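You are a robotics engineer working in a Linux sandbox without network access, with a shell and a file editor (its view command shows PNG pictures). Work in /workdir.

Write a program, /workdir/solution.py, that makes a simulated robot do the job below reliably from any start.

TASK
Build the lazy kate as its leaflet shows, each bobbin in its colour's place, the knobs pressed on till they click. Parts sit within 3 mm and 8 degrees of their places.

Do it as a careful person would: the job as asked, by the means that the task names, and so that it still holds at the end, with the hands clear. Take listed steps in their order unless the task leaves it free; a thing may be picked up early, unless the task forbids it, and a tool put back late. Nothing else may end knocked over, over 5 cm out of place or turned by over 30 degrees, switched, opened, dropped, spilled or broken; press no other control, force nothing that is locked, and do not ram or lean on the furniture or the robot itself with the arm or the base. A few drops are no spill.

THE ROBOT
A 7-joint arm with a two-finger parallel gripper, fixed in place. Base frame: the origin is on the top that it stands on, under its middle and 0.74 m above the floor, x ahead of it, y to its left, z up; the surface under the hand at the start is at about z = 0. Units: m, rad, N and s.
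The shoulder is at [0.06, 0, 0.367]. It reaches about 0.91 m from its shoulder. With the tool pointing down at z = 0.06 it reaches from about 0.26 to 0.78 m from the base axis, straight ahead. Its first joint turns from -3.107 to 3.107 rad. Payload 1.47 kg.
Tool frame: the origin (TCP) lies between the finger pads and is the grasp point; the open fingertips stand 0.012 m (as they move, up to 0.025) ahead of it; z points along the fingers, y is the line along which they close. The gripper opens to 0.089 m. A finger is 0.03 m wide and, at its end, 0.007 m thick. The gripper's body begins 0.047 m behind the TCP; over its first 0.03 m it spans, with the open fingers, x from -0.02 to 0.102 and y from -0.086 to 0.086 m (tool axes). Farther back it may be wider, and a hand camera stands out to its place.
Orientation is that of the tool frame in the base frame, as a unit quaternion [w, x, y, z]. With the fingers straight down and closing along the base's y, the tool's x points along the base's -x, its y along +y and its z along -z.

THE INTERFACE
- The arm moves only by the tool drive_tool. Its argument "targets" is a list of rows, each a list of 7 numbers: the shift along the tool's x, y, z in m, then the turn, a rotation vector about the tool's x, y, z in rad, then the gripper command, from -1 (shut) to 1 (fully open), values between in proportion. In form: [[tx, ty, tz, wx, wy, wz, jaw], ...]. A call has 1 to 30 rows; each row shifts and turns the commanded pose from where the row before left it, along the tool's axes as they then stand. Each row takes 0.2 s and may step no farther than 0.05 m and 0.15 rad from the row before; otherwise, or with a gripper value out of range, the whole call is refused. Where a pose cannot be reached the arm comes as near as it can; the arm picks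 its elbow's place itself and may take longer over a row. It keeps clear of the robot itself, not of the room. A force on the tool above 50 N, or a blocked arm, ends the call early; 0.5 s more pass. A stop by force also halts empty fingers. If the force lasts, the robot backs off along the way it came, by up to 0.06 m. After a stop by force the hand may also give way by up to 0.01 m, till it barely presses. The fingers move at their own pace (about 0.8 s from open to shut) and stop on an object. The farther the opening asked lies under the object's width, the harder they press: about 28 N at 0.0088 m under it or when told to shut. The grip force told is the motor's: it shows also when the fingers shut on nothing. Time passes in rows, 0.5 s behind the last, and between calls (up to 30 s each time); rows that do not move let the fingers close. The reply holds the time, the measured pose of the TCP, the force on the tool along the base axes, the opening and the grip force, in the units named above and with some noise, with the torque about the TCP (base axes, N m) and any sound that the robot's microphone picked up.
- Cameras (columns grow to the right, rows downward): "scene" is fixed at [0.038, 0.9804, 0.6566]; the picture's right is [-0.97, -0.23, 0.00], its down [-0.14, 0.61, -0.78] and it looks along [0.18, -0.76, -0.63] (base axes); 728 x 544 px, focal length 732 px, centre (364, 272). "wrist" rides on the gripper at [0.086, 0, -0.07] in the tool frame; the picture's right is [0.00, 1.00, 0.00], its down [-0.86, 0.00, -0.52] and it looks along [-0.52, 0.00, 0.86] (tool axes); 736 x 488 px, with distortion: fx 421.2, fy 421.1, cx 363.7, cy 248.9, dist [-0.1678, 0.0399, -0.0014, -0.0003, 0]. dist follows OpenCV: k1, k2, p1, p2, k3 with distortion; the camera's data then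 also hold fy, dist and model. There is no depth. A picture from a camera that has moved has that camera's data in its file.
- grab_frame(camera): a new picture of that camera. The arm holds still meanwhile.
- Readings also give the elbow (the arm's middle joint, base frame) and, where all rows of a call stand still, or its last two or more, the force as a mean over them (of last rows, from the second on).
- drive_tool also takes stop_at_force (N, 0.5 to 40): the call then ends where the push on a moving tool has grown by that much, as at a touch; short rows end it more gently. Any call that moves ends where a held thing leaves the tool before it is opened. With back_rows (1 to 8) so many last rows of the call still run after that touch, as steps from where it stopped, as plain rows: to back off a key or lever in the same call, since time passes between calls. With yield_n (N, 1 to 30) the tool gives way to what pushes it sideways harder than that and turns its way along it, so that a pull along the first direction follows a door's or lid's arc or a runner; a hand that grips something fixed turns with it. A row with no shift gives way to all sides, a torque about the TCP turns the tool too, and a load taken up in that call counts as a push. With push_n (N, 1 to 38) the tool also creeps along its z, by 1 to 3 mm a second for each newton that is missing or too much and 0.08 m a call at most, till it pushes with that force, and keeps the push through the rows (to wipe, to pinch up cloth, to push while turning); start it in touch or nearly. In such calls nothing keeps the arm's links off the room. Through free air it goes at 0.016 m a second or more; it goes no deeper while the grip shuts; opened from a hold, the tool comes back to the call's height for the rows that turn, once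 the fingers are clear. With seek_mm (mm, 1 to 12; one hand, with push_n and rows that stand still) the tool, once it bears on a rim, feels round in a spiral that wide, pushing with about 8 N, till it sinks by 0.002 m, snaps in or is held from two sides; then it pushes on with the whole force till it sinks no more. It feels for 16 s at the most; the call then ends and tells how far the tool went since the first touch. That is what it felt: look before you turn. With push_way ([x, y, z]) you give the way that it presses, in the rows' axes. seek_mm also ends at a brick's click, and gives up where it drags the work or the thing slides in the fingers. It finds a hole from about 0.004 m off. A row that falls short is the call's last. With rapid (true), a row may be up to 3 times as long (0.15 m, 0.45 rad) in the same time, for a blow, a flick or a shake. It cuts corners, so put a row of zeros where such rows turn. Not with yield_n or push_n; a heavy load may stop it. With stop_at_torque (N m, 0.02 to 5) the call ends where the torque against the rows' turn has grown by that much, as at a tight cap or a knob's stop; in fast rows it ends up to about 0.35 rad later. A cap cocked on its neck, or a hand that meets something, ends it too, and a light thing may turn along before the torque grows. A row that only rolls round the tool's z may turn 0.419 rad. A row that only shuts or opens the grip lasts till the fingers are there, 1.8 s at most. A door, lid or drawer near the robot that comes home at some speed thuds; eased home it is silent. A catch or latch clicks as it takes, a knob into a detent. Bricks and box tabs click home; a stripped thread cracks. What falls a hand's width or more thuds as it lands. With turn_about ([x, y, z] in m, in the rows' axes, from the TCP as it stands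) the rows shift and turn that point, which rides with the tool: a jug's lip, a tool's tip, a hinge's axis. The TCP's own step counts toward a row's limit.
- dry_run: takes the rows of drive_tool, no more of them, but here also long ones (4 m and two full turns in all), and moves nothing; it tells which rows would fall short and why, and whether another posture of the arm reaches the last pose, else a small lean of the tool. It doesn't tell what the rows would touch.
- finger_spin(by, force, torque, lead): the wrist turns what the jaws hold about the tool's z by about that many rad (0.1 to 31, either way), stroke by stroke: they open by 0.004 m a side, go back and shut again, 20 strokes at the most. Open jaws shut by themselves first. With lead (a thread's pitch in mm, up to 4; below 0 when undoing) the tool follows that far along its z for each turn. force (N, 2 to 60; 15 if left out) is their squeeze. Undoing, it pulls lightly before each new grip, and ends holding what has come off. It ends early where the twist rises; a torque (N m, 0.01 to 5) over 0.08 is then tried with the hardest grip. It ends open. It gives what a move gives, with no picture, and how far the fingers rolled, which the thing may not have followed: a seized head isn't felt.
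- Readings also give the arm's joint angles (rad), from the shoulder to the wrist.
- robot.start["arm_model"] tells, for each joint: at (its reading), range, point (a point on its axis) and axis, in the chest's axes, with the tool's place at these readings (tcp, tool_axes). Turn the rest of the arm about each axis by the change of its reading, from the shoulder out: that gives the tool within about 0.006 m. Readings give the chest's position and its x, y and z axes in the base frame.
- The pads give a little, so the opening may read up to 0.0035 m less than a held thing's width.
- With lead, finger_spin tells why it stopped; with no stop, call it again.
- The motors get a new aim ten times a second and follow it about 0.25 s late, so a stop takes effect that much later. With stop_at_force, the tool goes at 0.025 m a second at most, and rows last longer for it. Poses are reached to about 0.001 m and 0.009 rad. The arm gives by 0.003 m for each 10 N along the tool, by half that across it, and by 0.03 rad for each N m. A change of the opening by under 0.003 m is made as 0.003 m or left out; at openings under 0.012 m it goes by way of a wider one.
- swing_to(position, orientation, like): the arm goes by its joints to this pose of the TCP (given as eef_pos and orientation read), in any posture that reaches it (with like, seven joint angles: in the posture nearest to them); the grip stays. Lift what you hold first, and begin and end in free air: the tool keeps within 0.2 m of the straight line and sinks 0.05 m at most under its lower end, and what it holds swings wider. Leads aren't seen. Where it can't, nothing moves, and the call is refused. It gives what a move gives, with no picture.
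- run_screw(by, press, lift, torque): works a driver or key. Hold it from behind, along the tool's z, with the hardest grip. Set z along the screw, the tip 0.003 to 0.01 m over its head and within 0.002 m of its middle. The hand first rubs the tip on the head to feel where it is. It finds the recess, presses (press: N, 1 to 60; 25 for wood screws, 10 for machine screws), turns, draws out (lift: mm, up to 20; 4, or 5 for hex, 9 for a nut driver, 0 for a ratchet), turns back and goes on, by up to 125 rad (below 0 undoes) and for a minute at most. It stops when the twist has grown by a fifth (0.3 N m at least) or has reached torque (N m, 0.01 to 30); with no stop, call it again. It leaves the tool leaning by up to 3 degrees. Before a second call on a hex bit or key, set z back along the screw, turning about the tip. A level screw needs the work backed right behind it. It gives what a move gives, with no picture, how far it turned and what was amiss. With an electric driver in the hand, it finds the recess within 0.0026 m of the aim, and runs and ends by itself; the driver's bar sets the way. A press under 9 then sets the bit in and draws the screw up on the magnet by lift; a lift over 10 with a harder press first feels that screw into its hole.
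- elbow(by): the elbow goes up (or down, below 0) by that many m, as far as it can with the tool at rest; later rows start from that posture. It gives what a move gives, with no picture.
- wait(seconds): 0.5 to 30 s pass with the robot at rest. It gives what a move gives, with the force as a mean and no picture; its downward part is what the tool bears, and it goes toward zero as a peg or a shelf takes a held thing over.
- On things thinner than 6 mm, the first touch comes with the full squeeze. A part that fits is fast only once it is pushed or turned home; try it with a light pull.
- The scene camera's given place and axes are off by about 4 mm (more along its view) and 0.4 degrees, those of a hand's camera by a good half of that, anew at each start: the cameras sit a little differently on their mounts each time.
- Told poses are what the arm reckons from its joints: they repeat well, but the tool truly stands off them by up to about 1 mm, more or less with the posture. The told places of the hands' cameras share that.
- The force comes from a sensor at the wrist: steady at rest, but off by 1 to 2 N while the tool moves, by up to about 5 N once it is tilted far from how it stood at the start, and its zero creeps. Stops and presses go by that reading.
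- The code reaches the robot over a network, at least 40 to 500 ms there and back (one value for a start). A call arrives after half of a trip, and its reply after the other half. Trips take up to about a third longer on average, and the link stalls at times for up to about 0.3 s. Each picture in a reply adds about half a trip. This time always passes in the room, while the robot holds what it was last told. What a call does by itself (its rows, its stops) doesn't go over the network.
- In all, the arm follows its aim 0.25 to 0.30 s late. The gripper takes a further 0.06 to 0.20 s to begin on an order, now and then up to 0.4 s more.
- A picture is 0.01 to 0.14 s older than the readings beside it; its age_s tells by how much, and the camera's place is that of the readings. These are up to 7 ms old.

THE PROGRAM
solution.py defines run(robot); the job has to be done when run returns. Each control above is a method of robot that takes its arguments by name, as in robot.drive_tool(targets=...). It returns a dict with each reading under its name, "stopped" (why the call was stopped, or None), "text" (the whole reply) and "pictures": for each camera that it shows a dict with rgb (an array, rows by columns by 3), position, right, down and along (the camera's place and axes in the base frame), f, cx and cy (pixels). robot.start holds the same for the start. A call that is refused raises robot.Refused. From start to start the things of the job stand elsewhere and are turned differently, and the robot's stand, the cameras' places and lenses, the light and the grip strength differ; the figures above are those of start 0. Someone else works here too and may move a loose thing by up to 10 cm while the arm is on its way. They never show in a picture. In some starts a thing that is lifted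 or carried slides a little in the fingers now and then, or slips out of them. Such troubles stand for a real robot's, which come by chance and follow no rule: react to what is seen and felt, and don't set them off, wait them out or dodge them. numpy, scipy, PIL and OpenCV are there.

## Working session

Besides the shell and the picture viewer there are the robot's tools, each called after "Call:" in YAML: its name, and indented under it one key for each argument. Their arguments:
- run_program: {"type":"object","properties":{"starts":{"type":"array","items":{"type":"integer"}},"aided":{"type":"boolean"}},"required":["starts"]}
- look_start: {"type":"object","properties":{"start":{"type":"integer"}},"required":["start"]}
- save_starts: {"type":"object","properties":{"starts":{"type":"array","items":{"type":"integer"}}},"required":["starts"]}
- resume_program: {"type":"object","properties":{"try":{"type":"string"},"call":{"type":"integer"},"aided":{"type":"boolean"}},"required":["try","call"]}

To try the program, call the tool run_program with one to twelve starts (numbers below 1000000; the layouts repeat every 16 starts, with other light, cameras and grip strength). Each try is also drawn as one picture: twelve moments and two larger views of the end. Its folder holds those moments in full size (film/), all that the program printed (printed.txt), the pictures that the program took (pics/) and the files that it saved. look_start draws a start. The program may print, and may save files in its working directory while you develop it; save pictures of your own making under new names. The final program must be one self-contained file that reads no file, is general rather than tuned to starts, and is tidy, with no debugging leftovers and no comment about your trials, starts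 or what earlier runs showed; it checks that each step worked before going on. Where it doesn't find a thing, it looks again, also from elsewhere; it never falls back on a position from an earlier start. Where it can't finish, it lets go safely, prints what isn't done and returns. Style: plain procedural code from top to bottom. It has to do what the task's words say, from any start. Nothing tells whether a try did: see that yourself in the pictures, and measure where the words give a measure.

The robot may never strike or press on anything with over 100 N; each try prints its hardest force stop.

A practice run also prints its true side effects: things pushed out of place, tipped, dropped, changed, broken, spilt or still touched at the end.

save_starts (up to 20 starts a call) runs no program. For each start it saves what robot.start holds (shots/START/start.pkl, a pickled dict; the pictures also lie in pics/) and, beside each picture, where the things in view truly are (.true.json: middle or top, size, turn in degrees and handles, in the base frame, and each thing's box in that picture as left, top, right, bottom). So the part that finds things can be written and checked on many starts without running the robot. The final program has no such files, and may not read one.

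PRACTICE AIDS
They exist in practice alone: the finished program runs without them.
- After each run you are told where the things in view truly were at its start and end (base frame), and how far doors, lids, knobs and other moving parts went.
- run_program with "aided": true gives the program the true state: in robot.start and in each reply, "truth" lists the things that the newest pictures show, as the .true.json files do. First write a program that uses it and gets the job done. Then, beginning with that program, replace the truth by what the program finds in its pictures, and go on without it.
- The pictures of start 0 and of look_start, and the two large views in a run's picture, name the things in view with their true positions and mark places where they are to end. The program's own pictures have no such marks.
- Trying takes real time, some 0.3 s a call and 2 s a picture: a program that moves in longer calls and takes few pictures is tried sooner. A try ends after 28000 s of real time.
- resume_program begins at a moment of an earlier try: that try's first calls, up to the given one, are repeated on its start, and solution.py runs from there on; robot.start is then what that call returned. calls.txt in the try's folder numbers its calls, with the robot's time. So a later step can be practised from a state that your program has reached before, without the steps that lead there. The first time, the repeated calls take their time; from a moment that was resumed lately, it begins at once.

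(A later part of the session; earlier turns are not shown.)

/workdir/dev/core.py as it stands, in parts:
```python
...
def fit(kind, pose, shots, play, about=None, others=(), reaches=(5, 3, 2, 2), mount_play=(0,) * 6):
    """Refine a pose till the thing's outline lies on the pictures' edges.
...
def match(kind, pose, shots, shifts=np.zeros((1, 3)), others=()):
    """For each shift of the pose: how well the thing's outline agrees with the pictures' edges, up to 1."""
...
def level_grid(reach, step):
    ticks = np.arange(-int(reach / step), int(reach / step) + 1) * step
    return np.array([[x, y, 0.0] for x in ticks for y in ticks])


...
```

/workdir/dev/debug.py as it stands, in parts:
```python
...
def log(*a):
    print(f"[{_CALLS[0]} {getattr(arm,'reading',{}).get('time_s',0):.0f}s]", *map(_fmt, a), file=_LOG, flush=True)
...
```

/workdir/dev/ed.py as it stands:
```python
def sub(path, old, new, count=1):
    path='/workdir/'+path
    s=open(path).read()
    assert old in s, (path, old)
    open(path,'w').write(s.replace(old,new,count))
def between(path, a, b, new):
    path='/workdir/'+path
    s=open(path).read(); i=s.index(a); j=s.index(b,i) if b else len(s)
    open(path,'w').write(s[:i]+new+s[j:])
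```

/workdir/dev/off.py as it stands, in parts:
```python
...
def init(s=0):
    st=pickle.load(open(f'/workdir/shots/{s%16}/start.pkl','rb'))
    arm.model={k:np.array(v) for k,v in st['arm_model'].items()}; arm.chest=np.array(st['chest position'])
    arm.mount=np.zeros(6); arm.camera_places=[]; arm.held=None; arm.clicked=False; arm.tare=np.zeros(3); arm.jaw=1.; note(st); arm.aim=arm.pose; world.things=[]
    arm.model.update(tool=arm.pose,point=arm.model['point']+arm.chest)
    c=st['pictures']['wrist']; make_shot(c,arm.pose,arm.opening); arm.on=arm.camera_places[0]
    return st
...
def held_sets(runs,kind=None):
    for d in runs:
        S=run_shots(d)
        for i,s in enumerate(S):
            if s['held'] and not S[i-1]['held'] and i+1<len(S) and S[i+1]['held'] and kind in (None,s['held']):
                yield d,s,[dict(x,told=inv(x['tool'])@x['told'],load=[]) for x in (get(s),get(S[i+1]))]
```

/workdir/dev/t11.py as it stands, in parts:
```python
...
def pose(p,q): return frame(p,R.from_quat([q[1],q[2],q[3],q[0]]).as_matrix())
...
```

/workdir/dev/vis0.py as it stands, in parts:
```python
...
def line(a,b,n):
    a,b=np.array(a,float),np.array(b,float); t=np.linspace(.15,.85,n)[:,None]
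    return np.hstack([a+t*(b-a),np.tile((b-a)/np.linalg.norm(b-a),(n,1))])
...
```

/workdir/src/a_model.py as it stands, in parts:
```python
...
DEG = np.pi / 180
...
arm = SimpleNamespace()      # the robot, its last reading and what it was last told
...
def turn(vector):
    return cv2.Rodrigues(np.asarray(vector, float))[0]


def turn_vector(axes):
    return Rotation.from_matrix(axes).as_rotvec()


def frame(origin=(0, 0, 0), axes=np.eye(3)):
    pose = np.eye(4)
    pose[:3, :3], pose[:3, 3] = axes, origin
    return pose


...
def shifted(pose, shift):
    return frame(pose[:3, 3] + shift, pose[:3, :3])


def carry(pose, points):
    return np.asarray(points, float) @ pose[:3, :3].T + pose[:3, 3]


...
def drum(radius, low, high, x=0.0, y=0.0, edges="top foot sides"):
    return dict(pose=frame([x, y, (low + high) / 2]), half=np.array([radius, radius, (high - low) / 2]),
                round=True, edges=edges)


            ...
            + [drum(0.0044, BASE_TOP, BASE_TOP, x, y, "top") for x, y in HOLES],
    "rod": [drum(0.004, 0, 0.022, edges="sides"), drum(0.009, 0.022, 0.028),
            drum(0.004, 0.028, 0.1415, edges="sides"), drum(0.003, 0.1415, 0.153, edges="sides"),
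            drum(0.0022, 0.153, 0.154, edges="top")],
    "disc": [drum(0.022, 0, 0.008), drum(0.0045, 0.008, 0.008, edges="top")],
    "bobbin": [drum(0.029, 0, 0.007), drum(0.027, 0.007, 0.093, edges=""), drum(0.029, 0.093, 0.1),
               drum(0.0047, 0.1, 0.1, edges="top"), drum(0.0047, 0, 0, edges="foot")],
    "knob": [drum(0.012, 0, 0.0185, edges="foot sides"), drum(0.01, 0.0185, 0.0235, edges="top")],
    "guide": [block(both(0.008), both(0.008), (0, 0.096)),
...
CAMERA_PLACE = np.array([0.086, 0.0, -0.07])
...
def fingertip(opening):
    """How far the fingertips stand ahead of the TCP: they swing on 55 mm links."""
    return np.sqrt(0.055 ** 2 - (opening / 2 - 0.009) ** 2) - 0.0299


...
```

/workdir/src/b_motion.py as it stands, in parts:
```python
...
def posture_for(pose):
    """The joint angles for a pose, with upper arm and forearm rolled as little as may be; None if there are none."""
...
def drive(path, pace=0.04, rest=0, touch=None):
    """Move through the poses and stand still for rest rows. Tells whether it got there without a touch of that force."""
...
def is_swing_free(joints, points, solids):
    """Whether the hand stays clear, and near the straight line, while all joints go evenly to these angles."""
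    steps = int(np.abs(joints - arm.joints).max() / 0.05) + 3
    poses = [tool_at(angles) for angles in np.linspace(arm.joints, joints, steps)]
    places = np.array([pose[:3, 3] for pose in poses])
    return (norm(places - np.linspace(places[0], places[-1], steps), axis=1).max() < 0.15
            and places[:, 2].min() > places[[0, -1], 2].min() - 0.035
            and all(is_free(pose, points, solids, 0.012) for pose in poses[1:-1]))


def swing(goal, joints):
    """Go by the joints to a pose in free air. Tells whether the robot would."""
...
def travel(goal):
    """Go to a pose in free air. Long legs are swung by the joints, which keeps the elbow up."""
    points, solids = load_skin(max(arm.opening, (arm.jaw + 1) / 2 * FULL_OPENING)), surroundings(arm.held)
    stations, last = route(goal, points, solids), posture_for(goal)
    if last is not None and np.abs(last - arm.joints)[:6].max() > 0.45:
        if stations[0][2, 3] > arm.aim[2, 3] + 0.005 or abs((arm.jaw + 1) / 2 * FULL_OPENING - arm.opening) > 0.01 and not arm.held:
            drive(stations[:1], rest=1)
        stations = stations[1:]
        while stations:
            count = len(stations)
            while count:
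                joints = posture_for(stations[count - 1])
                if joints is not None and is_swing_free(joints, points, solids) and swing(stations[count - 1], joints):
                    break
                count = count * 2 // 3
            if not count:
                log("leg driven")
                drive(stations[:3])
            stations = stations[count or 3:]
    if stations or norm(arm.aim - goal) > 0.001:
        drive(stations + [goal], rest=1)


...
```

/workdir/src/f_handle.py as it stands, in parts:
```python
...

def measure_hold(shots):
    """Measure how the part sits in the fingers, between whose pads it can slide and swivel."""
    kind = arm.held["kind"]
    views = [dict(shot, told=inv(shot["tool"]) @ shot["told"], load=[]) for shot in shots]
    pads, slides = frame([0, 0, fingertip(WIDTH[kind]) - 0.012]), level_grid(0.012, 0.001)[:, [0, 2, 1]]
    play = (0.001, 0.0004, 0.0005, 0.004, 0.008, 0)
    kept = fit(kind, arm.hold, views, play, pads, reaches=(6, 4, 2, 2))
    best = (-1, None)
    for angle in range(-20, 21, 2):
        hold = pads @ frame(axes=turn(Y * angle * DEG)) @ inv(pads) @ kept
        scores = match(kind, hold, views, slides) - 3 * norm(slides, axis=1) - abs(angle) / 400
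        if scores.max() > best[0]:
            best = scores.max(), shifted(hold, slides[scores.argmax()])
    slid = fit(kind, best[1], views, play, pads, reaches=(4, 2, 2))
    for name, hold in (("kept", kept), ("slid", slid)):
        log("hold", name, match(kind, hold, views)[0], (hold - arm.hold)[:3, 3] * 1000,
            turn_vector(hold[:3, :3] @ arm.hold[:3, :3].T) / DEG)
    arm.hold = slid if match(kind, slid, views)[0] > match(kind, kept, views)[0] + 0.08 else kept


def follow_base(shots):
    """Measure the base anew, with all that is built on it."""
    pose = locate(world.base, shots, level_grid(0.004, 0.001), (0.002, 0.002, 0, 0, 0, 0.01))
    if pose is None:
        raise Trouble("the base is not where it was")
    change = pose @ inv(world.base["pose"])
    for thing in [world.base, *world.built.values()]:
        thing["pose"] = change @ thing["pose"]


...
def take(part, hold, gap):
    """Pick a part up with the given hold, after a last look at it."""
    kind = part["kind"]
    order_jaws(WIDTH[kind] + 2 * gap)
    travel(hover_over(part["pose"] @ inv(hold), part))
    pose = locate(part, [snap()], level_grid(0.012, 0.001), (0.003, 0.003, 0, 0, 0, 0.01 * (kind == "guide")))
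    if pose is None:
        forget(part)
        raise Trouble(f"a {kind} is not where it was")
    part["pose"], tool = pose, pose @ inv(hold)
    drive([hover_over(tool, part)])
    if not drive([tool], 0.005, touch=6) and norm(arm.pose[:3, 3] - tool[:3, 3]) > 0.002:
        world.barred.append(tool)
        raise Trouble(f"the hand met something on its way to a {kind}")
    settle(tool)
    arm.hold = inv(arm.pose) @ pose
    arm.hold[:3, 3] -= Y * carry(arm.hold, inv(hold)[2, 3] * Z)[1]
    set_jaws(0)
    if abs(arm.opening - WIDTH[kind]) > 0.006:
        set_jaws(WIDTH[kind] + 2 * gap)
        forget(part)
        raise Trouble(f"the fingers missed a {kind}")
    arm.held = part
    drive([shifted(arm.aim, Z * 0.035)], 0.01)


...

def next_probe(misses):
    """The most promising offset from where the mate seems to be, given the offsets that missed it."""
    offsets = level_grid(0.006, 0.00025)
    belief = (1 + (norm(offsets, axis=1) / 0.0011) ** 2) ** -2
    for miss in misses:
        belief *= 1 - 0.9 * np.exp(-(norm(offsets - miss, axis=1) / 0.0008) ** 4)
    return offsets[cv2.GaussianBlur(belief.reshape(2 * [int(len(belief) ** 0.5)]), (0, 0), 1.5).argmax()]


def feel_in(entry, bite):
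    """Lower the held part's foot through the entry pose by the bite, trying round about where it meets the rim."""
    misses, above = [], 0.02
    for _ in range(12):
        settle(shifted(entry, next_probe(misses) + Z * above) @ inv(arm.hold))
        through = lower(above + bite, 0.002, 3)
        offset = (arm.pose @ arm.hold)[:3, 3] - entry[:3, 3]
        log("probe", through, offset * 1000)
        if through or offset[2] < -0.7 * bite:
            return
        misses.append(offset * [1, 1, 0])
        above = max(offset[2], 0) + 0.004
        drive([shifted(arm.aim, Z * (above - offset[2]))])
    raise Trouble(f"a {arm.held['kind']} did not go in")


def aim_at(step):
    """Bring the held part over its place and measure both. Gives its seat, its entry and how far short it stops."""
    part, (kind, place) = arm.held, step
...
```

```bash
cd /workdir/dev && python3 - <<'E'
from ed import *
between('src/a_model.py','    "rod": [drum(0.004, 0, 0.022','    "disc": [','''    "rod": [drum(0.004, 0, 0.022, edges="foot sides"), drum(0.009, 0.022, 0.03), drum(0.004, 0.03, 0.1415, edges="sides"),
            drum(0.003, 0.1415, 0.153, edges="sides"), drum(0.0022, 0.153, 0.154, edges="top")],
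''')
between('src/a_model.py','    "bobbin": [drum(0.029','    "knob": [','''    "bobbin": [drum(0.029, 0, 0.007), drum(0.029, 0.093, 0.1), drum(0.0245, 0.007, 0.093, edges="top foot"),
               drum(0.0265, 0.022, 0.078, edges=""), drum(0.0047, 0, 0.1, edges="top foot")],
''')
between('src/f_handle.py','def measure_hold','def follow_base','''def measure_hold(shots):
    """Measure how the part sits in the fingers: as it was taken, unless it has plainly slid or swivelled since."""
    kind, pads = arm.held["kind"], frame([0, 0, fingertip(arm.opening) - 0.012])
    views = [dict(shot, told=inv(shot["tool"]) @ shot["told"], load=[]) for shot in shots]
    holds, shifts = [arm.taken], level_grid(0.004, 0.0005) * [1, 0.5, 0]
    for angles, play in (([0], (0.001, 0.0004, 0.0005, 0.004, 0.008, 0)), (range(-20, 21), (0.002, 0.0004, 0.002, 0.004, 0.02, 0))):
        tries = [pads @ frame(axes=turn(Y * angle * DEG)) @ inv(pads) @ holds[-1] for angle in angles]
        scores = np.array([match(kind, hold, views, shifts) - 4 * norm(shifts, axis=1) - abs(angle) / 200
                           for hold, angle in zip(tries, angles)])
        row, column = np.unravel_index(scores.argmax(), scores.shape)
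        holds.append(fit(kind, shifted(tries[row], shifts[column]), views, play, pads, reaches=(3, 2, 2)))
        shifts = level_grid(0.014, 0.001)[:, [0, 2, 1]]
    kept, slid = holds[1:]
    log("hold", *[f"{match(kind, hold, views)[0]:.2f} {np.round((hold - arm.taken)[:3, 3] * 1000, 1)} "
                  f"{turn_vector(hold[:3, :3] @ arm.taken[:3, :3].T)[1] / DEG:.1f}" for hold in (kept, slid)])
    arm.hold = slid if match(kind, slid, views)[0] > match(kind, kept, views)[0] + 0.08 else kept


''')
sub('src/f_handle.py','''    arm.hold = inv(arm.pose) @ pose
    arm.hold[:3, 3] -= Y * carry(arm.hold, inv(hold)[2, 3] * Z)[1]
''','''    hold = inv(arm.pose) @ pose
    arm.hold = arm.taken = shifted(hold, -Y * hold[1, 3])
''')
sub('src/f_handle.py','''        misses.append(offset * [1, 1, 0])
        above = max(offset[2], 0) + 0.004
        drive([shifted(arm.aim, Z * (above - offset[2]))])
''','''        misses.append(offset * [1, 1, 0])
        above = 0.004
        drive([shifted(arm.aim, Z * (above - min(offset[2], 0)))])
        if abs(offset[2] + RIM_GIVE) > 0.002:
            ray = arm.hold[:3, 3] - CAMERA_PLACE
            arm.hold = shifted(arm.hold, -ray * (offset[2] + RIM_GIVE) / (arm.pose[2, :3] @ ray))
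            misses = []
''')
sub('src/f_handle.py','''def next_probe''','''RIM_GIVE = 0.0008     # how far a foot that misses seems to sink into the rim


def next_probe''')
between('src/b_motion.py','        while stations:\n','    if stations or norm','''        while stations:
            count = len(stations)
            while count and not is_swing_free(joints := posture_for(stations[count - 1]), points, solids):
                count = count * 2 // 3
            if not count:
                drive(stations[:3])
            elif not swing(stations[count - 1], joints):
                break
            stations = stations[count or 3:]
''')
sub('src/b_motion.py','''    steps = int(np.abs(joints - arm.joints)''','''    if joints is None:
        return False
    steps = int(np.abs(joints - arm.joints)''')
E
cd ..; python3 dev/build.py debug; cd dev; cat > t18.py <<'E'
from off import *
init(0); rng=np.random.default_rng(0); out=[]
core.log=lambda *a: out.append(' '.join(map(str,a[1:])))
for d,s,views in held_sets(sys.argv[1:]):
    arm.mount=s['mount']; arm.held=dict(kind=s['held']); arm.opening=s['opening']; shots=[dict(v,tool=np.eye(4)) for v in views]
    arm.taken=s['hold']; t=time.time(); measure_hold(shots); ref=arm.hold; line=out[-1]; errs=[]
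    pads=frame([0,0,fingertip(arm.opening)-.012])
    for dz,ang in ((.006,0),(0,7),(.004,-5)):
        arm.taken=shifted(pads@frame(axes=turn(Y*ang*DEG))@inv(pads)@s['hold'],-Z*dz); measure_hold(shots)
        errs.append(f"({(arm.hold-ref)[0,3]*1000:.0f},{(arm.hold-ref)[2,3]*1000:.0f},{turn_vector(arm.hold[:3,:3]@ref[:3,:3].T)[1]/DEG:.0f})")
    print(d[-2:],s['held'][:4],line.replace('  ',' '),*errs,flush=True); arm.held=None
E
(python3 t18.py 012_start5 > /tmp/a.txt & python3 t18.py 012_start7 012_start0 > /tmp/b.txt; wait); cat /tmp/a.txt /tmp/b.txt
```

```text
t5 rod 0.73 [ 0.6 -0.3 0.1] -0.2 0.75 [ 0.8 -0.3 -0.9] -0.5 (2,-6,-0) (1,1,3) (1,-3,-1)
t5 rod 0.71 [ 0.2 -0.5 0.2] -0.4 0.71 [ 0.2 -0.6 0. ] -0.4 (2,-6,0) (0,2,4) (1,-5,-2)
t5 rod 0.75 [ 0.1 0.3 -0.3] 0.1 0.75 [ 0.3 0.3 -0.9] -0.2 (2,-6,-0) (0,-1,-1) (-0,-2,-2)
t5 disc 0.81 [-0.3 -0.3 -0.2] -0.1 0.81 [-0.2 -0.3 -0.3] -0.2 (0,-0,0) (0,-0,-0) (0,-0,0)
t5 disc 0.88 [-0.7 -0.2 -0.4] -0.1 0.88 [-0.5 -0.2 -0.7] 0.1 (0,-0,0) (0,-0,-0) (-0,0,-0)
t5 disc 0.89 [-1.1 -0.2 -0.4] -0.2 0.89 [-1. -0.2 -0.5] -0.1 (0,-0,0) (0,-0,0) (-0,0,-0)
t5 bobb 0.81 [ 0.4 -0.6 -0.2] 0.5 0.81 [ 0.4 -0.7 -0.2] 0.5 (0,0,0) (-5,3,-1) (0,0,0)
t5 bobb 0.79 [-0.1 -0.1 -0.5] 0.2 0.76 [-0.1 -0. -0.4] 0.3 (0,0,0) (-6,2,-2) (-0,0,0)
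t5 bobb 0.75 [-0.4 0.1 -0. ] 0.1 0.74 [-0.4 0.2 0. ] 0.1 (0,-0,-0) (-6,2,-2) (0,-0,0)
t5 knob 0.85 [-0.9 -0.6 0.3] -0.1 0.83 [-1.1 -0.5 0.5] -0.2 (-0,0,-0) (-0,0,0) (-0,0,-0)
t5 knob 0.75 [-0.2 -0.1 0.1] -0.1 0.76 [-0.4 -0.1 0.3] -0.5 (-0,0,-0) (-0,0,-0) (-0,0,-1)
t5 knob 0.80 [-1.5 0.5 0.2] -0.0 0.81 [-1.7 0.5 0.5] -0.3 (-0,1,-0) (-0,0,-0) (-0,0,-0)
t5 guid 0.94 [-0.5 0.2 0.1] -0.2 0.93 [-0.5 0.3 -0.2] -0.4 (0,-0,-0) (0,-0,-0) (0,-0,-0)
t7 rod 0.76 [ 3.3 -0.9 0.3] -0.0 0.77 [ 1. -0.9 4.3] -0.8 (2,-6,0) (1,2,4) (-3,2,-4)
t7 rod 0.76 [ 3. -1.6 0.1] 0.0 0.76 [ 2.1 -1.6 1.9] -0.3 (-1,2,-0) (3,1,5) (-4,3,-4)
t7 rod 0.75 [ 2.4 -1.1 0.1] 0.0 0.76 [ 2.2 -1.2 0.4] -0.2 (1,-2,-0) (0,2,3) (-1,-1,-2)
t7 disc 0.79 [ 2. -1. -0.4] -0.2 0.78 [ 2.2 -0.9 -0.5] -0.2 (0,-0,0) (0,-0,0) (0,0,-0)
t7 disc 0.78 [ 2.9 -1.1 -0.4] -0.2 0.77 [ 3.2 -1.1 -0.7] -0.0 (0,-0,0) (0,-0,0) (2,-2,2)
t7 disc 0.79 [ 1.9 -1.2 -0.4] -0.3 0.78 [ 2.1 -1.2 -0.6] -0.3 (0,-0,0) (0,-0,0) (0,-0,-0)
t7 bobb 0.85 [-0.1 -0.8 -0.7] -0.1 0.82 [-0.1 -0.8 -0.5] 0.3 (0,0,0) (-0,0,0) (0,0,0)
t7 bobb 0.82 [ 0.2 -1.1 -0.7] -0.1 0.82 [ 0.2 -1.1 -0.8] -0.1 (0,-0,-0) (0,0,0) (0,-0,-0)
t7 bobb 0.87 [-0.1 -2.1 -0.7] -0.0 0.86 [-0.1 -2.1 -0.8] -0.0 (0,-0,-0) (-5,3,-1) (0,-0,-0)
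t7 knob 0.74 [ 3.1 -0.7 0.5] -0.3 0.75 [ 2.9 -0.7 0.6] -0.8 (0,0,0) (-0,0,-1) (-0,-1,-5)
t7 knob 0.69 [ 0. -1.  0.2] -0.2 0.70 [-0.1 -1.1 0.1] -0.5 (-0,0,-0) (-0,0,-0) (-0,0,-0)
t7 knob 0.72 [ 0.7 -1.2 0.5] -0.1 0.73 [ 0.4 -1.2 0.8] -0.1 (-0,0,-1) (-0,0,0) (-0,0,0)
t7 guid 0.92 [ 0.8 -1.2 0.2] -0.2 0.93 [ 0.8 -1.2 0.1] -0.4 (0,-0,-0) (-0,1,-0) (0,-1,-1)
t0 rod 0.74 [-0.1 -0.9 -0.1] -0.1 0.74 [ 0.1 -0.9 -0.9] -0.7 (2,-6,-0) (2,-0,3) (1,-5,-3)
```

```bash
cd /workdir; ls; wc -l src/*.py; cat src/a_model.py src/b_motion.py
```

```text
dev
pics
runs
shots
solution.py
src
start0
  272 src/a_model.py
  242 src/b_motion.py
  177 src/c_vision.py
  205 src/d_find.py
   69 src/e_plan.py
  185 src/f_handle.py
  100 src/g_job.py
 1250 total
"""Build the lazy kate: rods, brake discs, bobbins, knobs and yarn guide, in the leaflet's order.

Every thing is a dict with a kind and a pose (a 4 x 4 frame in the robot's base frame). A kind is a
list of drums and blocks, which serve both to find the thing by its outline in the hand camera's
pictures and to keep the hand clear of it. Units are m, rad and N.
"""
from contextlib import suppress
from functools import lru_cache
from itertools import combinations, permutations, product
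from types import SimpleNamespace

import cv2
import numpy as np
from numpy.linalg import inv, norm
from scipy.optimize import least_squares
from scipy.spatial.transform import Rotation

DEG = np.pi / 180
X, Y, Z = np.eye(3)

arm = SimpleNamespace()      # the robot, its last reading and what it was last told
world = SimpleNamespace()    # what is known about the things on the table


class Trouble(Exception):
    """A step that cannot be done."""


# ---------------------------------------------------------------- frames

def turn(vector):
    return cv2.Rodrigues(np.asarray(vector, float))[0]


def turn_vector(axes):
    return Rotation.from_matrix(axes).as_rotvec()


def frame(origin=(0, 0, 0), axes=np.eye(3)):
    pose = np.eye(4)
    pose[:3, :3], pose[:3, 3] = axes, origin
    return pose


def standing(x, y, z, yaw=0.0):
    return frame([x, y, z], turn(Z * yaw))


def shifted(pose, shift):
    return frame(pose[:3, 3] + shift, pose[:3, :3])


def carry(pose, points):
    return np.asarray(points, float) @ pose[:3, :3].T + pose[:3, 3]


def yaw_of(pose):
    return np.arctan2(pose[1, 0], pose[0, 0])


def wrapped(angle):
    return (angle + np.pi) % (2 * np.pi) - np.pi


# ---------------------------------------------------------------- shapes

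def drum(radius, low, high, x=0.0, y=0.0, edges="top foot sides"):
    return dict(pose=frame([x, y, (low + high) / 2]), half=np.array([radius, radius, (high - low) / 2]),
                round=True, edges=edges)


def block(xs, ys, zs, edges="top foot sides"):
    spans = np.sort([xs, ys, zs], axis=1)
    return dict(pose=frame(spans.mean(1)), half=(spans[:, 1] - spans[:, 0]) / 2, round=False, edges=edges)


def both(half, middle=0.0):
    return middle - half, middle + half


def posed(solids, pose):
    return [dict(solid, pose=pose @ solid["pose"]) for solid in solids]


BASE_TOP = 0.034
HOLES = [(-0.095, 0.018), (0.0, 0.018), (0.095, 0.018)]     # left to right, seen from the socket's side
SOCKET = (0.0, -0.043)
TRAY_FLOOR, TRAY_RIM = 0.006, 0.016
TRAY_HALF = (0.115, 0.13)
SHEET_HALF, SHEET_LENGTH = 0.21, 0.297
SHEET = frame([0, 0, 0.006], turn(X * 60 * DEG))             # the leaflet's face, from its lower edge

TRAY = [block(both(TRAY_HALF[0]), both(TRAY_HALF[1]), both(0, TRAY_RIM), "top"),
        block(both(0.110), both(0.125), both(0, TRAY_RIM), "top")]
TRAY += [block((side * 0.110, side * 0.115), both(0.13), (0, TRAY_RIM), "") for side in (-1, 1)]
TRAY += [block(both(0.115), (side * 0.125, side * 0.13), (0, TRAY_RIM), "") for side in (-1, 1)]

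SHAPES = {
    "base": [block(both(0.15), both(0.065), (0, BASE_TOP), "top"),
             block(both(0.0085, SOCKET[0]), both(0.0085, SOCKET[1]), both(0, BASE_TOP), "top")]
            + [drum(0.0044, BASE_TOP, BASE_TOP, x, y, "top") for x, y in HOLES],
    "rod": [drum(0.004, 0, 0.022, edges="foot sides"), drum(0.009, 0.022, 0.03), drum(0.004, 0.03, 0.1415, edges="sides"),
            drum(0.003, 0.1415, 0.153, edges="sides"), drum(0.0022, 0.153, 0.154, edges="top")],
    "disc": [drum(0.022, 0, 0.008), drum(0.0045, 0.008, 0.008, edges="top")],
    "bobbin": [drum(0.029, 0, 0.007), drum(0.029, 0.093, 0.1), drum(0.0245, 0.007, 0.093, edges="top foot"),
               drum(0.0265, 0.022, 0.078, edges=""), drum(0.0047, 0, 0.1, edges="top foot")],
    "knob": [drum(0.012, 0, 0.0185, edges="foot sides"), drum(0.01, 0.0185, 0.0235, edges="top")],
    "guide": [block(both(0.008), both(0.008), (0, 0.096)),
              dict(drum(0.01, -0.0015, 0.0015, edges=""), pose=frame([0, 0, 0.107], turn(X * np.pi / 2))),
              dict(drum(0.0102, 0, 0, edges="top"), pose=frame([0, 0, 0.107], turn(X * np.pi / 2)))],
    "tray": TRAY,
    "rack": [block(both(0.095), both(0.017), (0, 0.026))],
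    "holder": [block(both(0.018), both(0.018), (0, 0.024))],
    "leaflet": [dict(block(both(SHEET_HALF), both(SHEET_LENGTH / 2), both(0.001), "top"),
                     pose=SHEET @ frame([0, SHEET_LENGTH / 2, -0.001])),
                block(both(SHEET_HALF), (0, 0.195), (0, 0.004), ""),
                block(both(0.06), (0.1, 0.195), (0, 0.17), "")],
}
LEAFLET_BOBBINS = [(0.0276, 0.082), (0.0545, 0.081), (0.0768, 0.074)]     # on its face, in the finished kate
PARTS = {"bobbin": 3, "disc": 3, "knob": 3, "rod": 3, "guide": 1}
HOLDERS = {"rod": "rack", "guide": "holder"}
SLOTS = {"rack": [frame([x, 0, 0.004]) for x in (-0.07, 0, 0.07)], "holder": [frame([0, 0, 0.004])]}
SHAPES.update({"filled " + holder: SHAPES[holder] + [solid for slot in SLOTS[holder] for solid in posed(SHAPES[kind], slot)]
               for kind, holder in HOLDERS.items()})
SEAT_HEIGHT = {"rod": 0.012, "disc": 0.042, "bobbin": 0.05, "knob": 0.154, "guide": 0.014}
HEIGHT = {"rod": 0.154, "disc": 0.008, "bobbin": 0.1, "knob": 0.025, "guide": 0.116}
SUPPORTS = {"tray": (TRAY_HALF, TRAY_FLOOR), "base": ((0.15, 0.065), BASE_TOP)}
ROD_TIP = 0.012
WIDTH = {"rod": 0.008, "disc": 0.044, "bobbin": 0.058, "knob": 0.024, "guide": 0.016}

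# The robot's own stand: plate, pedestal, the arm's column and the post behind it.
SHOULDER, SHOULDER_HEIGHT = np.array([0.06, 0.0]), 0.367
PLATE = [block((-0.148, 0.133), (-0.128, 0.215), (0.068, 0.1)), drum(0.1, 0, 0.07)]
COLUMNS = [drum(0.068, 0.1, 0.43, *SHOULDER), drum(0.04, 0.1, 1.0, -0.1, 0.167)]

FULL_OPENING = 0.089
CAMERA_PLACE = np.array([0.086, 0.0, -0.07])
CAMERA_LOOK = np.array([-0.518, 0.0, 0.855])
HAND_BODY = [block((-0.022, 0.026), both(0.052), (-0.065, -0.046)), block(both(0.029), both(0.053), (-0.1, -0.065)),
             block(both(0.037), both(0.053), (-0.15, -0.1)), block((-0.058, -0.03), both(0.02), (-0.12, -0.08)),
             drum(0.046, -0.28, -0.15),
             dict(block(both(0.014), both(0.014), both(0.014)), pose=frame([0.0932, 0, -0.082], turn(Y * -31 * DEG))),
             dict(block(both(0.028), both(0.005), both(0.005)), pose=frame([0.06, 0, -0.105], turn(Y * -31 * DEG)))]


def fingertip(opening):
    """How far the fingertips stand ahead of the TCP: they swing on 55 mm links."""
    return np.sqrt(0.055 ** 2 - (opening / 2 - 0.009) ** 2) - 0.0299


def fingers(opening):
    tip, solids = fingertip(opening), []
    for half_x, inner, outer, back, front in [(0.015, 0, 0.007, 0.039, 0), (0.008, 0, 0.014, 0.045, 0.01),
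                                              (0.015, 0.003, 0.02, 0.054, 0.039), (0.01, 0.01, 0.036, 0.07, 0.05),
                                              (0.007, 0.02, 0.055 - 0.15 * opening, 0.105, 0.06)]:
        for side in (-1, 1):
            solids.append(block(both(half_x), (side * (opening / 2 + inner), side * (opening / 2 + outer)),
                                (tip - back, tip - front)))
    return solids


def solids_of(things):
    return [solid for thing in things for solid in posed(SHAPES[thing["kind"]], thing["pose"]) if solid["half"].min() > 0]


def add_thing(kind, pose):
    world.things.append(dict(kind=kind, pose=pose))
    return world.things[-1]


def all_of(kind):
    return [thing for thing in world.things if thing["kind"] == kind]


def forget(thing):
    """Strike out a thing that is not where it was believed to be, keeping the place to search from."""
    world.things = [other for other in world.things if other is not thing]
    world.last_seen[thing["kind"]] = thing["pose"][:3, 3] * [1, 1, 0]


def surroundings(*without):
    """The solids of all that is known to stand on the table, but for the given things."""
    return PLATE + solids_of(thing for thing in world.things if not any(thing is other for other in without))


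def ground(points):
    """The height of what a small thing would rest on at these places: the table, a tray or the base."""
    heights = np.zeros(len(points))
    for thing in world.things:
        if thing["kind"] in SUPPORTS:
            half, height = SUPPORTS[thing["kind"]]
            heights[np.all(np.abs(carry(inv(thing["pose"]), points)[:, :2]) < half, axis=1)] = height
    return heights


def skin(solids, spacing=0.007):
    """Points that cover the solids' surfaces."""
    points = []
    for solid in solids:
        half = solid["half"]
        grid = np.stack(np.meshgrid(*[np.linspace(-1, 1, int(2 * h / spacing) + 2) for h in half]), -1).reshape(-1, 3)
        grid = grid[np.abs(grid).max(1) == 1]
        if solid["round"]:
            grid[:, :2] *= (np.abs(grid[:, :2]).max(1) / np.maximum(norm(grid[:, :2], axis=1), 1e-9))[:, None]
        points.append(carry(solid["pose"], grid * half))
    return np.vstack(points)


def distances(points, solid):
    """Signed distances of points from a solid."""
    local = np.abs((points - solid["pose"][:3, 3]) @ solid["pose"][:3, :3])
    if solid["round"]:
        local[:, 0], local[:, 1] = np.hypot(local[:, 0], local[:, 1]), 0
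    beyond = local - solid["half"]
    return norm(np.maximum(beyond, 0), axis=1) + np.minimum(beyond.max(1), 0)


def clearance(points, solids, enough=0.04):
    """The least distance between the points and the solids, up to enough."""
    low, high = points.min(0), points.max(0)
    least = enough
    for solid in solids:
        middle, extent = solid["pose"][:3, 3], np.abs(solid["pose"][:3, :3]) @ solid["half"] + max(least, 0)
        if np.all(middle + extent > low) and np.all(middle - extent < high):
            near = points[np.all(np.abs(points - middle) < extent, axis=1)]
            if len(near):
                least = min(least, distances(near, solid).min())
    return least


def hidden(points, eye, solids):
    """Which points the solids hide from the eye."""
    covered = np.zeros(len(points), bool)
    for solid in solids:
        half, back = solid["half"] - 0.0002, inv(solid["pose"])
        if half.min() <= 0:
            continue
        start = carry(back, points)
        way = carry(back, eye) - start + 1e-12
        ends = np.array([(-half - start) / way, (half - start) / way])
        enter, leave = ends.min(0).max(1), ends.max(0).min(1)
        if solid["round"]:
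            a, b = (way[:, :2] ** 2).sum(1), (way[:, :2] * start[:, :2]).sum(1)
            root = np.sqrt(np.maximum(b * b - a * ((start[:, :2] ** 2).sum(1) - half[0] ** 2), 0))
            enter, leave = np.maximum(enter, (-b - root) / a), np.minimum(leave, (root - b) / a)
        covered |= (enter < leave) & (leave > 0) & (enter < 1)
    return covered


def edge_points(solid, eye):
    """Points on a solid's edges and contours as seen from the eye, and the edges' directions there."""
    (hx, hy, hz), lines, points, ways = solid["half"], [], [np.zeros((0, 3))], [np.zeros((0, 3))]
    levels = [z for name, z in (("top", hz), ("foot", -hz)) if name in solid["edges"]]
    if solid["round"]:
        angles = np.linspace(0, 2 * np.pi, int(np.clip(hx * 3000, 12, 48)), endpoint=False)
        outward = np.column_stack([np.cos(angles), np.sin(angles), 0 * angles])
        for z in levels:
            points.append(outward * hx + Z * z)
            ways.append(np.cross(Z, outward))
        x, y, _ = carry(inv(solid["pose"]), eye)
        spread = np.arccos(min(1, hx / max(np.hypot(x, y), 1e-9)))
        corners = [hx * np.array([np.cos(a), np.sin(a), 0]) for a in np.arctan2(y, x) + np.array([-spread, spread])]
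    else:
        corners = [np.array([sx * hx, sy * hy, 0]) for sx, sy in ((1, 1), (-1, 1), (-1, -1), (1, -1))]
        lines = [(corners[i - 1] + Z * z, corners[i] + Z * z) for z in levels for i in range(4)]
    if "sides" in solid["edges"]:
        lines += [(corner - Z * hz, corner + Z * hz) for corner in corners]
    for start, end in lines:
        count = int(np.clip(norm(end - start) / 0.0025, 1, 24))
        points.append(start + (np.arange(count)[:, None] + 1) / (count + 1) * (end - start))
        ways.append(np.tile((end - start) / norm(end - start), (count, 1)))
    return carry(solid["pose"], np.vstack(points)), np.vstack(ways) @ solid["pose"][:3, :3].T


# ---------------------------------------------------------------- the arm

WRIST_BACK, WRIST_ASIDE = 0.247, 0.076       # where the wrist's middle lies, from the TCP and the tool's axis
HIGH = 0.32                                  # a tool this high clears all that stands on the table


def hand_axes(heading, tilt=0.0):
    """Fingers down, the camera looking along the heading; tilt swings the fingers towards the heading."""
    return turn(Z * heading) @ turn(-Y * tilt) @ np.diag([-1.0, 1.0, -1.0])


def azimuth_of(point):
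    return np.arctan2(point[1] - SHOULDER[1], point[0] - SHOULDER[0])


def to_polar(pose):
    """Azimuth, radius, height, twist and lean of the tool. At twist 0 the camera is on the far side."""
    azimuth = azimuth_of(pose[:3, 3])
    x, y, z, w = Rotation.from_matrix(hand_axes(azimuth + np.pi).T @ pose[:3, :3]).as_quat()
    twist = wrapped(2 * np.arctan2(z, w))
    lean = turn_vector((hand_axes(azimuth + np.pi) @ turn(Z * twist)).T @ pose[:3, :3])
    return np.array([azimuth, norm(pose[:2, 3] - SHOULDER), pose[2, 3], twist, lean[0], lean[1]])


def from_polar(polar):
    azimuth, radius, height, twist, lean_x, lean_y = polar
    origin = [*(SHOULDER + radius * np.array([np.cos(azimuth), np.sin(azimuth)])), height]
    return frame(origin, hand_axes(azimuth + np.pi) @ turn(Z * twist) @ turn([lean_x, lean_y, 0]))


def span_of(pose):
    """The distance from the shoulder to the wrist, with the tool in this pose."""
    wrist = carry(pose, -Z * WRIST_BACK) - [*SHOULDER, SHOULDER_HEIGHT]
    return np.hypot(wrist @ pose[:3, 2], norm(np.cross(wrist, pose[:3, 2])) - WRIST_ASIDE)


def strain(pose):
    """How near the arm is to being folded up, stretched out or wound up at this pose; infinite beyond that."""
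    span, twist = span_of(pose), to_polar(pose)[3]
    if not 0.134 < span < 0.635 or abs(twist) > 155 * DEG:
        return np.inf
    sideways = pose[:3, 2] @ turn(Z * azimuth_of(pose[:3, 3])) @ Y
    return (max(0.16 - span, span - 0.6, 0) / 0.016) ** 2 + (twist / 1.8) ** 2 + (sideways / (3 * span - 0.2)) ** 2


def tool_at(joints):
    """The tool's pose at these joint angles."""
    pose = arm.model["tool"]
    for axis, point, change in reversed(list(zip(arm.model["axis"], arm.model["point"], joints - arm.model["at"]))):
        axes = turn(axis * change)
        pose = frame(point - axes @ point, axes) @ pose
    return pose


def posture_for(pose):
    """The joint angles for a pose, with upper arm and forearm rolled as little as may be; None if there are none."""
    def misfit(joints):
        error = inv(pose) @ tool_at(joints)
        return np.r_[error[:3, 3], 0.3 * turn_vector(error[:3, :3]), 0.002 * joints[[2, 4]]]

    azimuth, _, _, twist, _, _ = to_polar(pose)
    low, high = arm.model["range"].T
    found = least_squares(misfit, np.clip([azimuth, -0.2, 0, 2.3, 0, 1, twist], low, high), bounds=(low, high), max_nfev=40)
    return found.x if norm(found.fun[:6]) < 0.001 else None


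def note(reading):
    """Take over what a call has told."""
    w, x, y, z = reading["orientation"]
    arm.pose = frame(reading["eef_pos"], Rotation.from_quat([x, y, z, w]).as_matrix())
    arm.force = np.array(reading.get("mean force", reading["force"]), float)
    arm.opening, arm.joints = reading["gripper_width"], np.array(reading["joint angles"])
    arm.reading = reading
    arm.clicked |= any(word in str(reading.get("heard")) for word in ("snap", "click"))


def rows_along(path, pace):
    """Rows of drive_tool that lead from the commanded pose through the poses, pace being the longest step."""
    rows, poses, start = [], [], arm.aim
    for goal in path:
        shift, spin = goal[:3, 3] - start[:3, 3], turn_vector(start[:3, :3].T @ goal[:3, :3])
        count = int(max(norm(shift) / pace, norm(spin) / 0.12) + 0.999) or 1
        for _ in range(count):
            rows.append([*map(float, start[:3, :3].T @ shift / count), *map(float, spin / count), arm.jaw])
            start = frame(start[:3, 3] + shift / count, start[:3, :3] @ turn(spin / count))
            poses.append(start)
    return rows, poses


def drive(path, pace=0.04, rest=0, touch=None):
    """Move through the poses and stand still for rest rows. Tells whether it got there without a touch of that force."""
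    rows, poses = rows_along(list(path) + list(path[-1:]) * rest, pace)
    for first in range(0, len(rows), 30):
        start, options = arm.aim, dict(stop_at_force=touch) if touch else {}
        note(arm.robot.drive_tool(targets=rows[first:first + 30], **options))
        arm.aim = poses[first:first + 30][-1]
        stopped, lagging = arm.reading["stopped"], norm(arm.pose[:3, 3] - arm.aim[:3, 3]) > 0.003
        short = lagging and "out of reach" in arm.reading["text"]
        if stopped or short:
            way = arm.aim[:3, 3] - start[:3, 3]
            way /= max(norm(way), 1e-9)
            arm.aim = shifted(start, way * (way @ (arm.pose[:3, 3] - start[:3, 3])))
        take_up_slack(0.003 if stopped else 0.0015)
        check_grip()
        if short or (stopped and not touch):
            world.barred.append(path[-1])
            raise Trouble("the arm did not get to where it was sent")
        if touch and (stopped or lagging):
            return False
    return True


def check_grip():
    """Notice when the part has left the fingers."""
    if arm.held and arm.opening < WIDTH[arm.held["kind"]] * 0.75 - 0.003:
        part, arm.held = arm.held, None
        part["pose"] = arm.pose @ arm.hold
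        forget(part)
        raise Trouble(f"a {part['kind']} slipped out of the fingers")


def take_up_slack(slack):
    """Where the tool rests far from the pose that is believed to be commanded, believe the tool."""
    if norm(arm.pose[:3, 3] - arm.aim[:3, 3]) > slack:
        arm.aim = frame(arm.pose[:3, 3], arm.aim[:3, :3])
    if norm(turn_vector(arm.pose[:3, :3].T @ arm.aim[:3, :3])) > 0.015:
        arm.aim = frame(arm.aim[:3, 3], arm.pose[:3, :3])


def order_jaws(opening):
    """Let the fingers go to this opening with the next move."""
    arm.jaw = float(np.clip(2 * opening / FULL_OPENING - 1, -1, 1))


def set_jaws(opening):
    order_jaws(opening)
    drive([arm.aim], rest=2)


def settle(goal):
    """Go straight to a nearby pose, and make up for what the tool then stands off it."""
    drive([goal], 0.01, rest=1)
    error = goal[:3, 3] - arm.pose[:3, 3]
    if 0.0003 < norm(error[:2]) and norm(error) < 0.003:
        drive([shifted(arm.aim, error)], rest=1)


@lru_cache(maxsize=32)
def hand_skin(opening):
    return np.vstack([skin(fingers(opening)), skin(HAND_BODY, 0.009)])


def load_skin(opening):
    """Points on the hand and on what it holds, in the tool's frame."""
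    load = [skin(posed(SHAPES[arm.held["kind"]], arm.hold))] if arm.held else []
    return np.vstack([hand_skin(opening)] + load)


def is_free(pose, points, solids, margin):
    there = carry(pose, points)
    return there[:, 2].min() > TRAY_FLOOR + margin and clearance(there, solids, margin) >= margin


def route(goal, points, solids):
    """Stations of the lowest arch round the robot's column on which the hand's points pass clear of the solids."""
    start, end = to_polar(arm.aim), to_polar(goal)
    way = np.abs(end - start)
    count = int(max(np.hypot(way[0] * max(start[1], end[1]), way[1]) / 0.025, way[3:].max() / 0.11)) + 1
    stations = start + np.linspace(0, 1, count + 1)[:, None] * (end - start)
    for last_pass in (False, False, True):
        for station in stations:
            while station[2] < 0.45 and not is_free(from_polar(station), points, solids, 0.022):
                station[2] += 0.01
        heights = stations[:, 2].copy()
        for i, j in combinations(range(count + 1), 2):
            stations[i:j + 1, 2] = np.maximum(stations[i:j + 1, 2], np.linspace(heights[i], heights[j], j - i + 1))
        for station in stations[1:-1] if not last_pass else ():
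            while span_of(from_polar(station)) < 0.155 and station[1] < 0.5:
                station[1] += 0.005
            while span_of(from_polar(station)) > 0.62 and station[1] > 0.3:
                station[1] -= 0.005
    return [from_polar(station) for station in stations]


def is_swing_free(joints, points, solids):
    """Whether the hand stays clear, and near the straight line, while all joints go evenly to these angles."""
    if joints is None:
        return False
    steps = int(np.abs(joints - arm.joints).max() / 0.05) + 3
    poses = [tool_at(angles) for angles in np.linspace(arm.joints, joints, steps)]
    places = np.array([pose[:3, 3] for pose in poses])
    return (norm(places - np.linspace(places[0], places[-1], steps), axis=1).max() < 0.15
            and places[:, 2].min() > places[[0, -1], 2].min() - 0.035
            and all(is_free(pose, points, solids, 0.012) for pose in poses[1:-1]))


def swing(goal, joints):
    """Go by the joints to a pose in free air. Tells whether the robot would."""
    x, y, z, w = Rotation.from_matrix(goal[:3, :3]).as_quat().tolist()
    try:
        note(arm.robot.swing_to(position=goal[:3, 3].tolist(), orientation=[w, x, y, z], like=joints.tolist()))
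    except arm.robot.Refused as refusal:
        log("refused", refusal)
        return False
    if np.abs(arm.joints - joints).max() > 0.15:
        log("other posture", joints, arm.joints)
    arm.aim = goal
    take_up_slack(0.0015)
    check_grip()
    if arm.reading["stopped"]:
        raise Trouble("the arm was stopped on its way")
    return True


def travel(goal):
    """Go to a pose in free air. Long legs are swung by the joints, which keeps the elbow up."""
    points, solids = load_skin(max(arm.opening, (arm.jaw + 1) / 2 * FULL_OPENING)), surroundings(arm.held)
    stations, last = route(goal, points, solids), posture_for(goal)
    if last is not None and np.abs(last - arm.joints)[:6].max() > 0.45:
        if stations[0][2, 3] > arm.aim[2, 3] + 0.005 or abs((arm.jaw + 1) / 2 * FULL_OPENING - arm.opening) > 0.01 and not arm.held:
            drive(stations[:1], rest=1)
        stations = stations[1:]
        while stations:
            count = len(stations)
            while count and not is_swing_free(joints := posture_for(stations[count - 1]), points, solids):
                count = count * 2 // 3
            if not count:
                drive(stations[:3])
            elif not swing(stations[count - 1], joints):
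                break
            stations = stations[count or 3:]
    if stations or norm(arm.aim - goal) > 0.001:
        drive(stations + [goal], rest=1)


def rise_clear():
    """Bring the hand high above the table."""
    with suppress(Trouble):
        drive([shifted(arm.aim, Z * 0.05)], 0.01)
    travel(from_polar([to_polar(arm.aim)[0], 0.36, 0.42, 0, 0, 0]))
```

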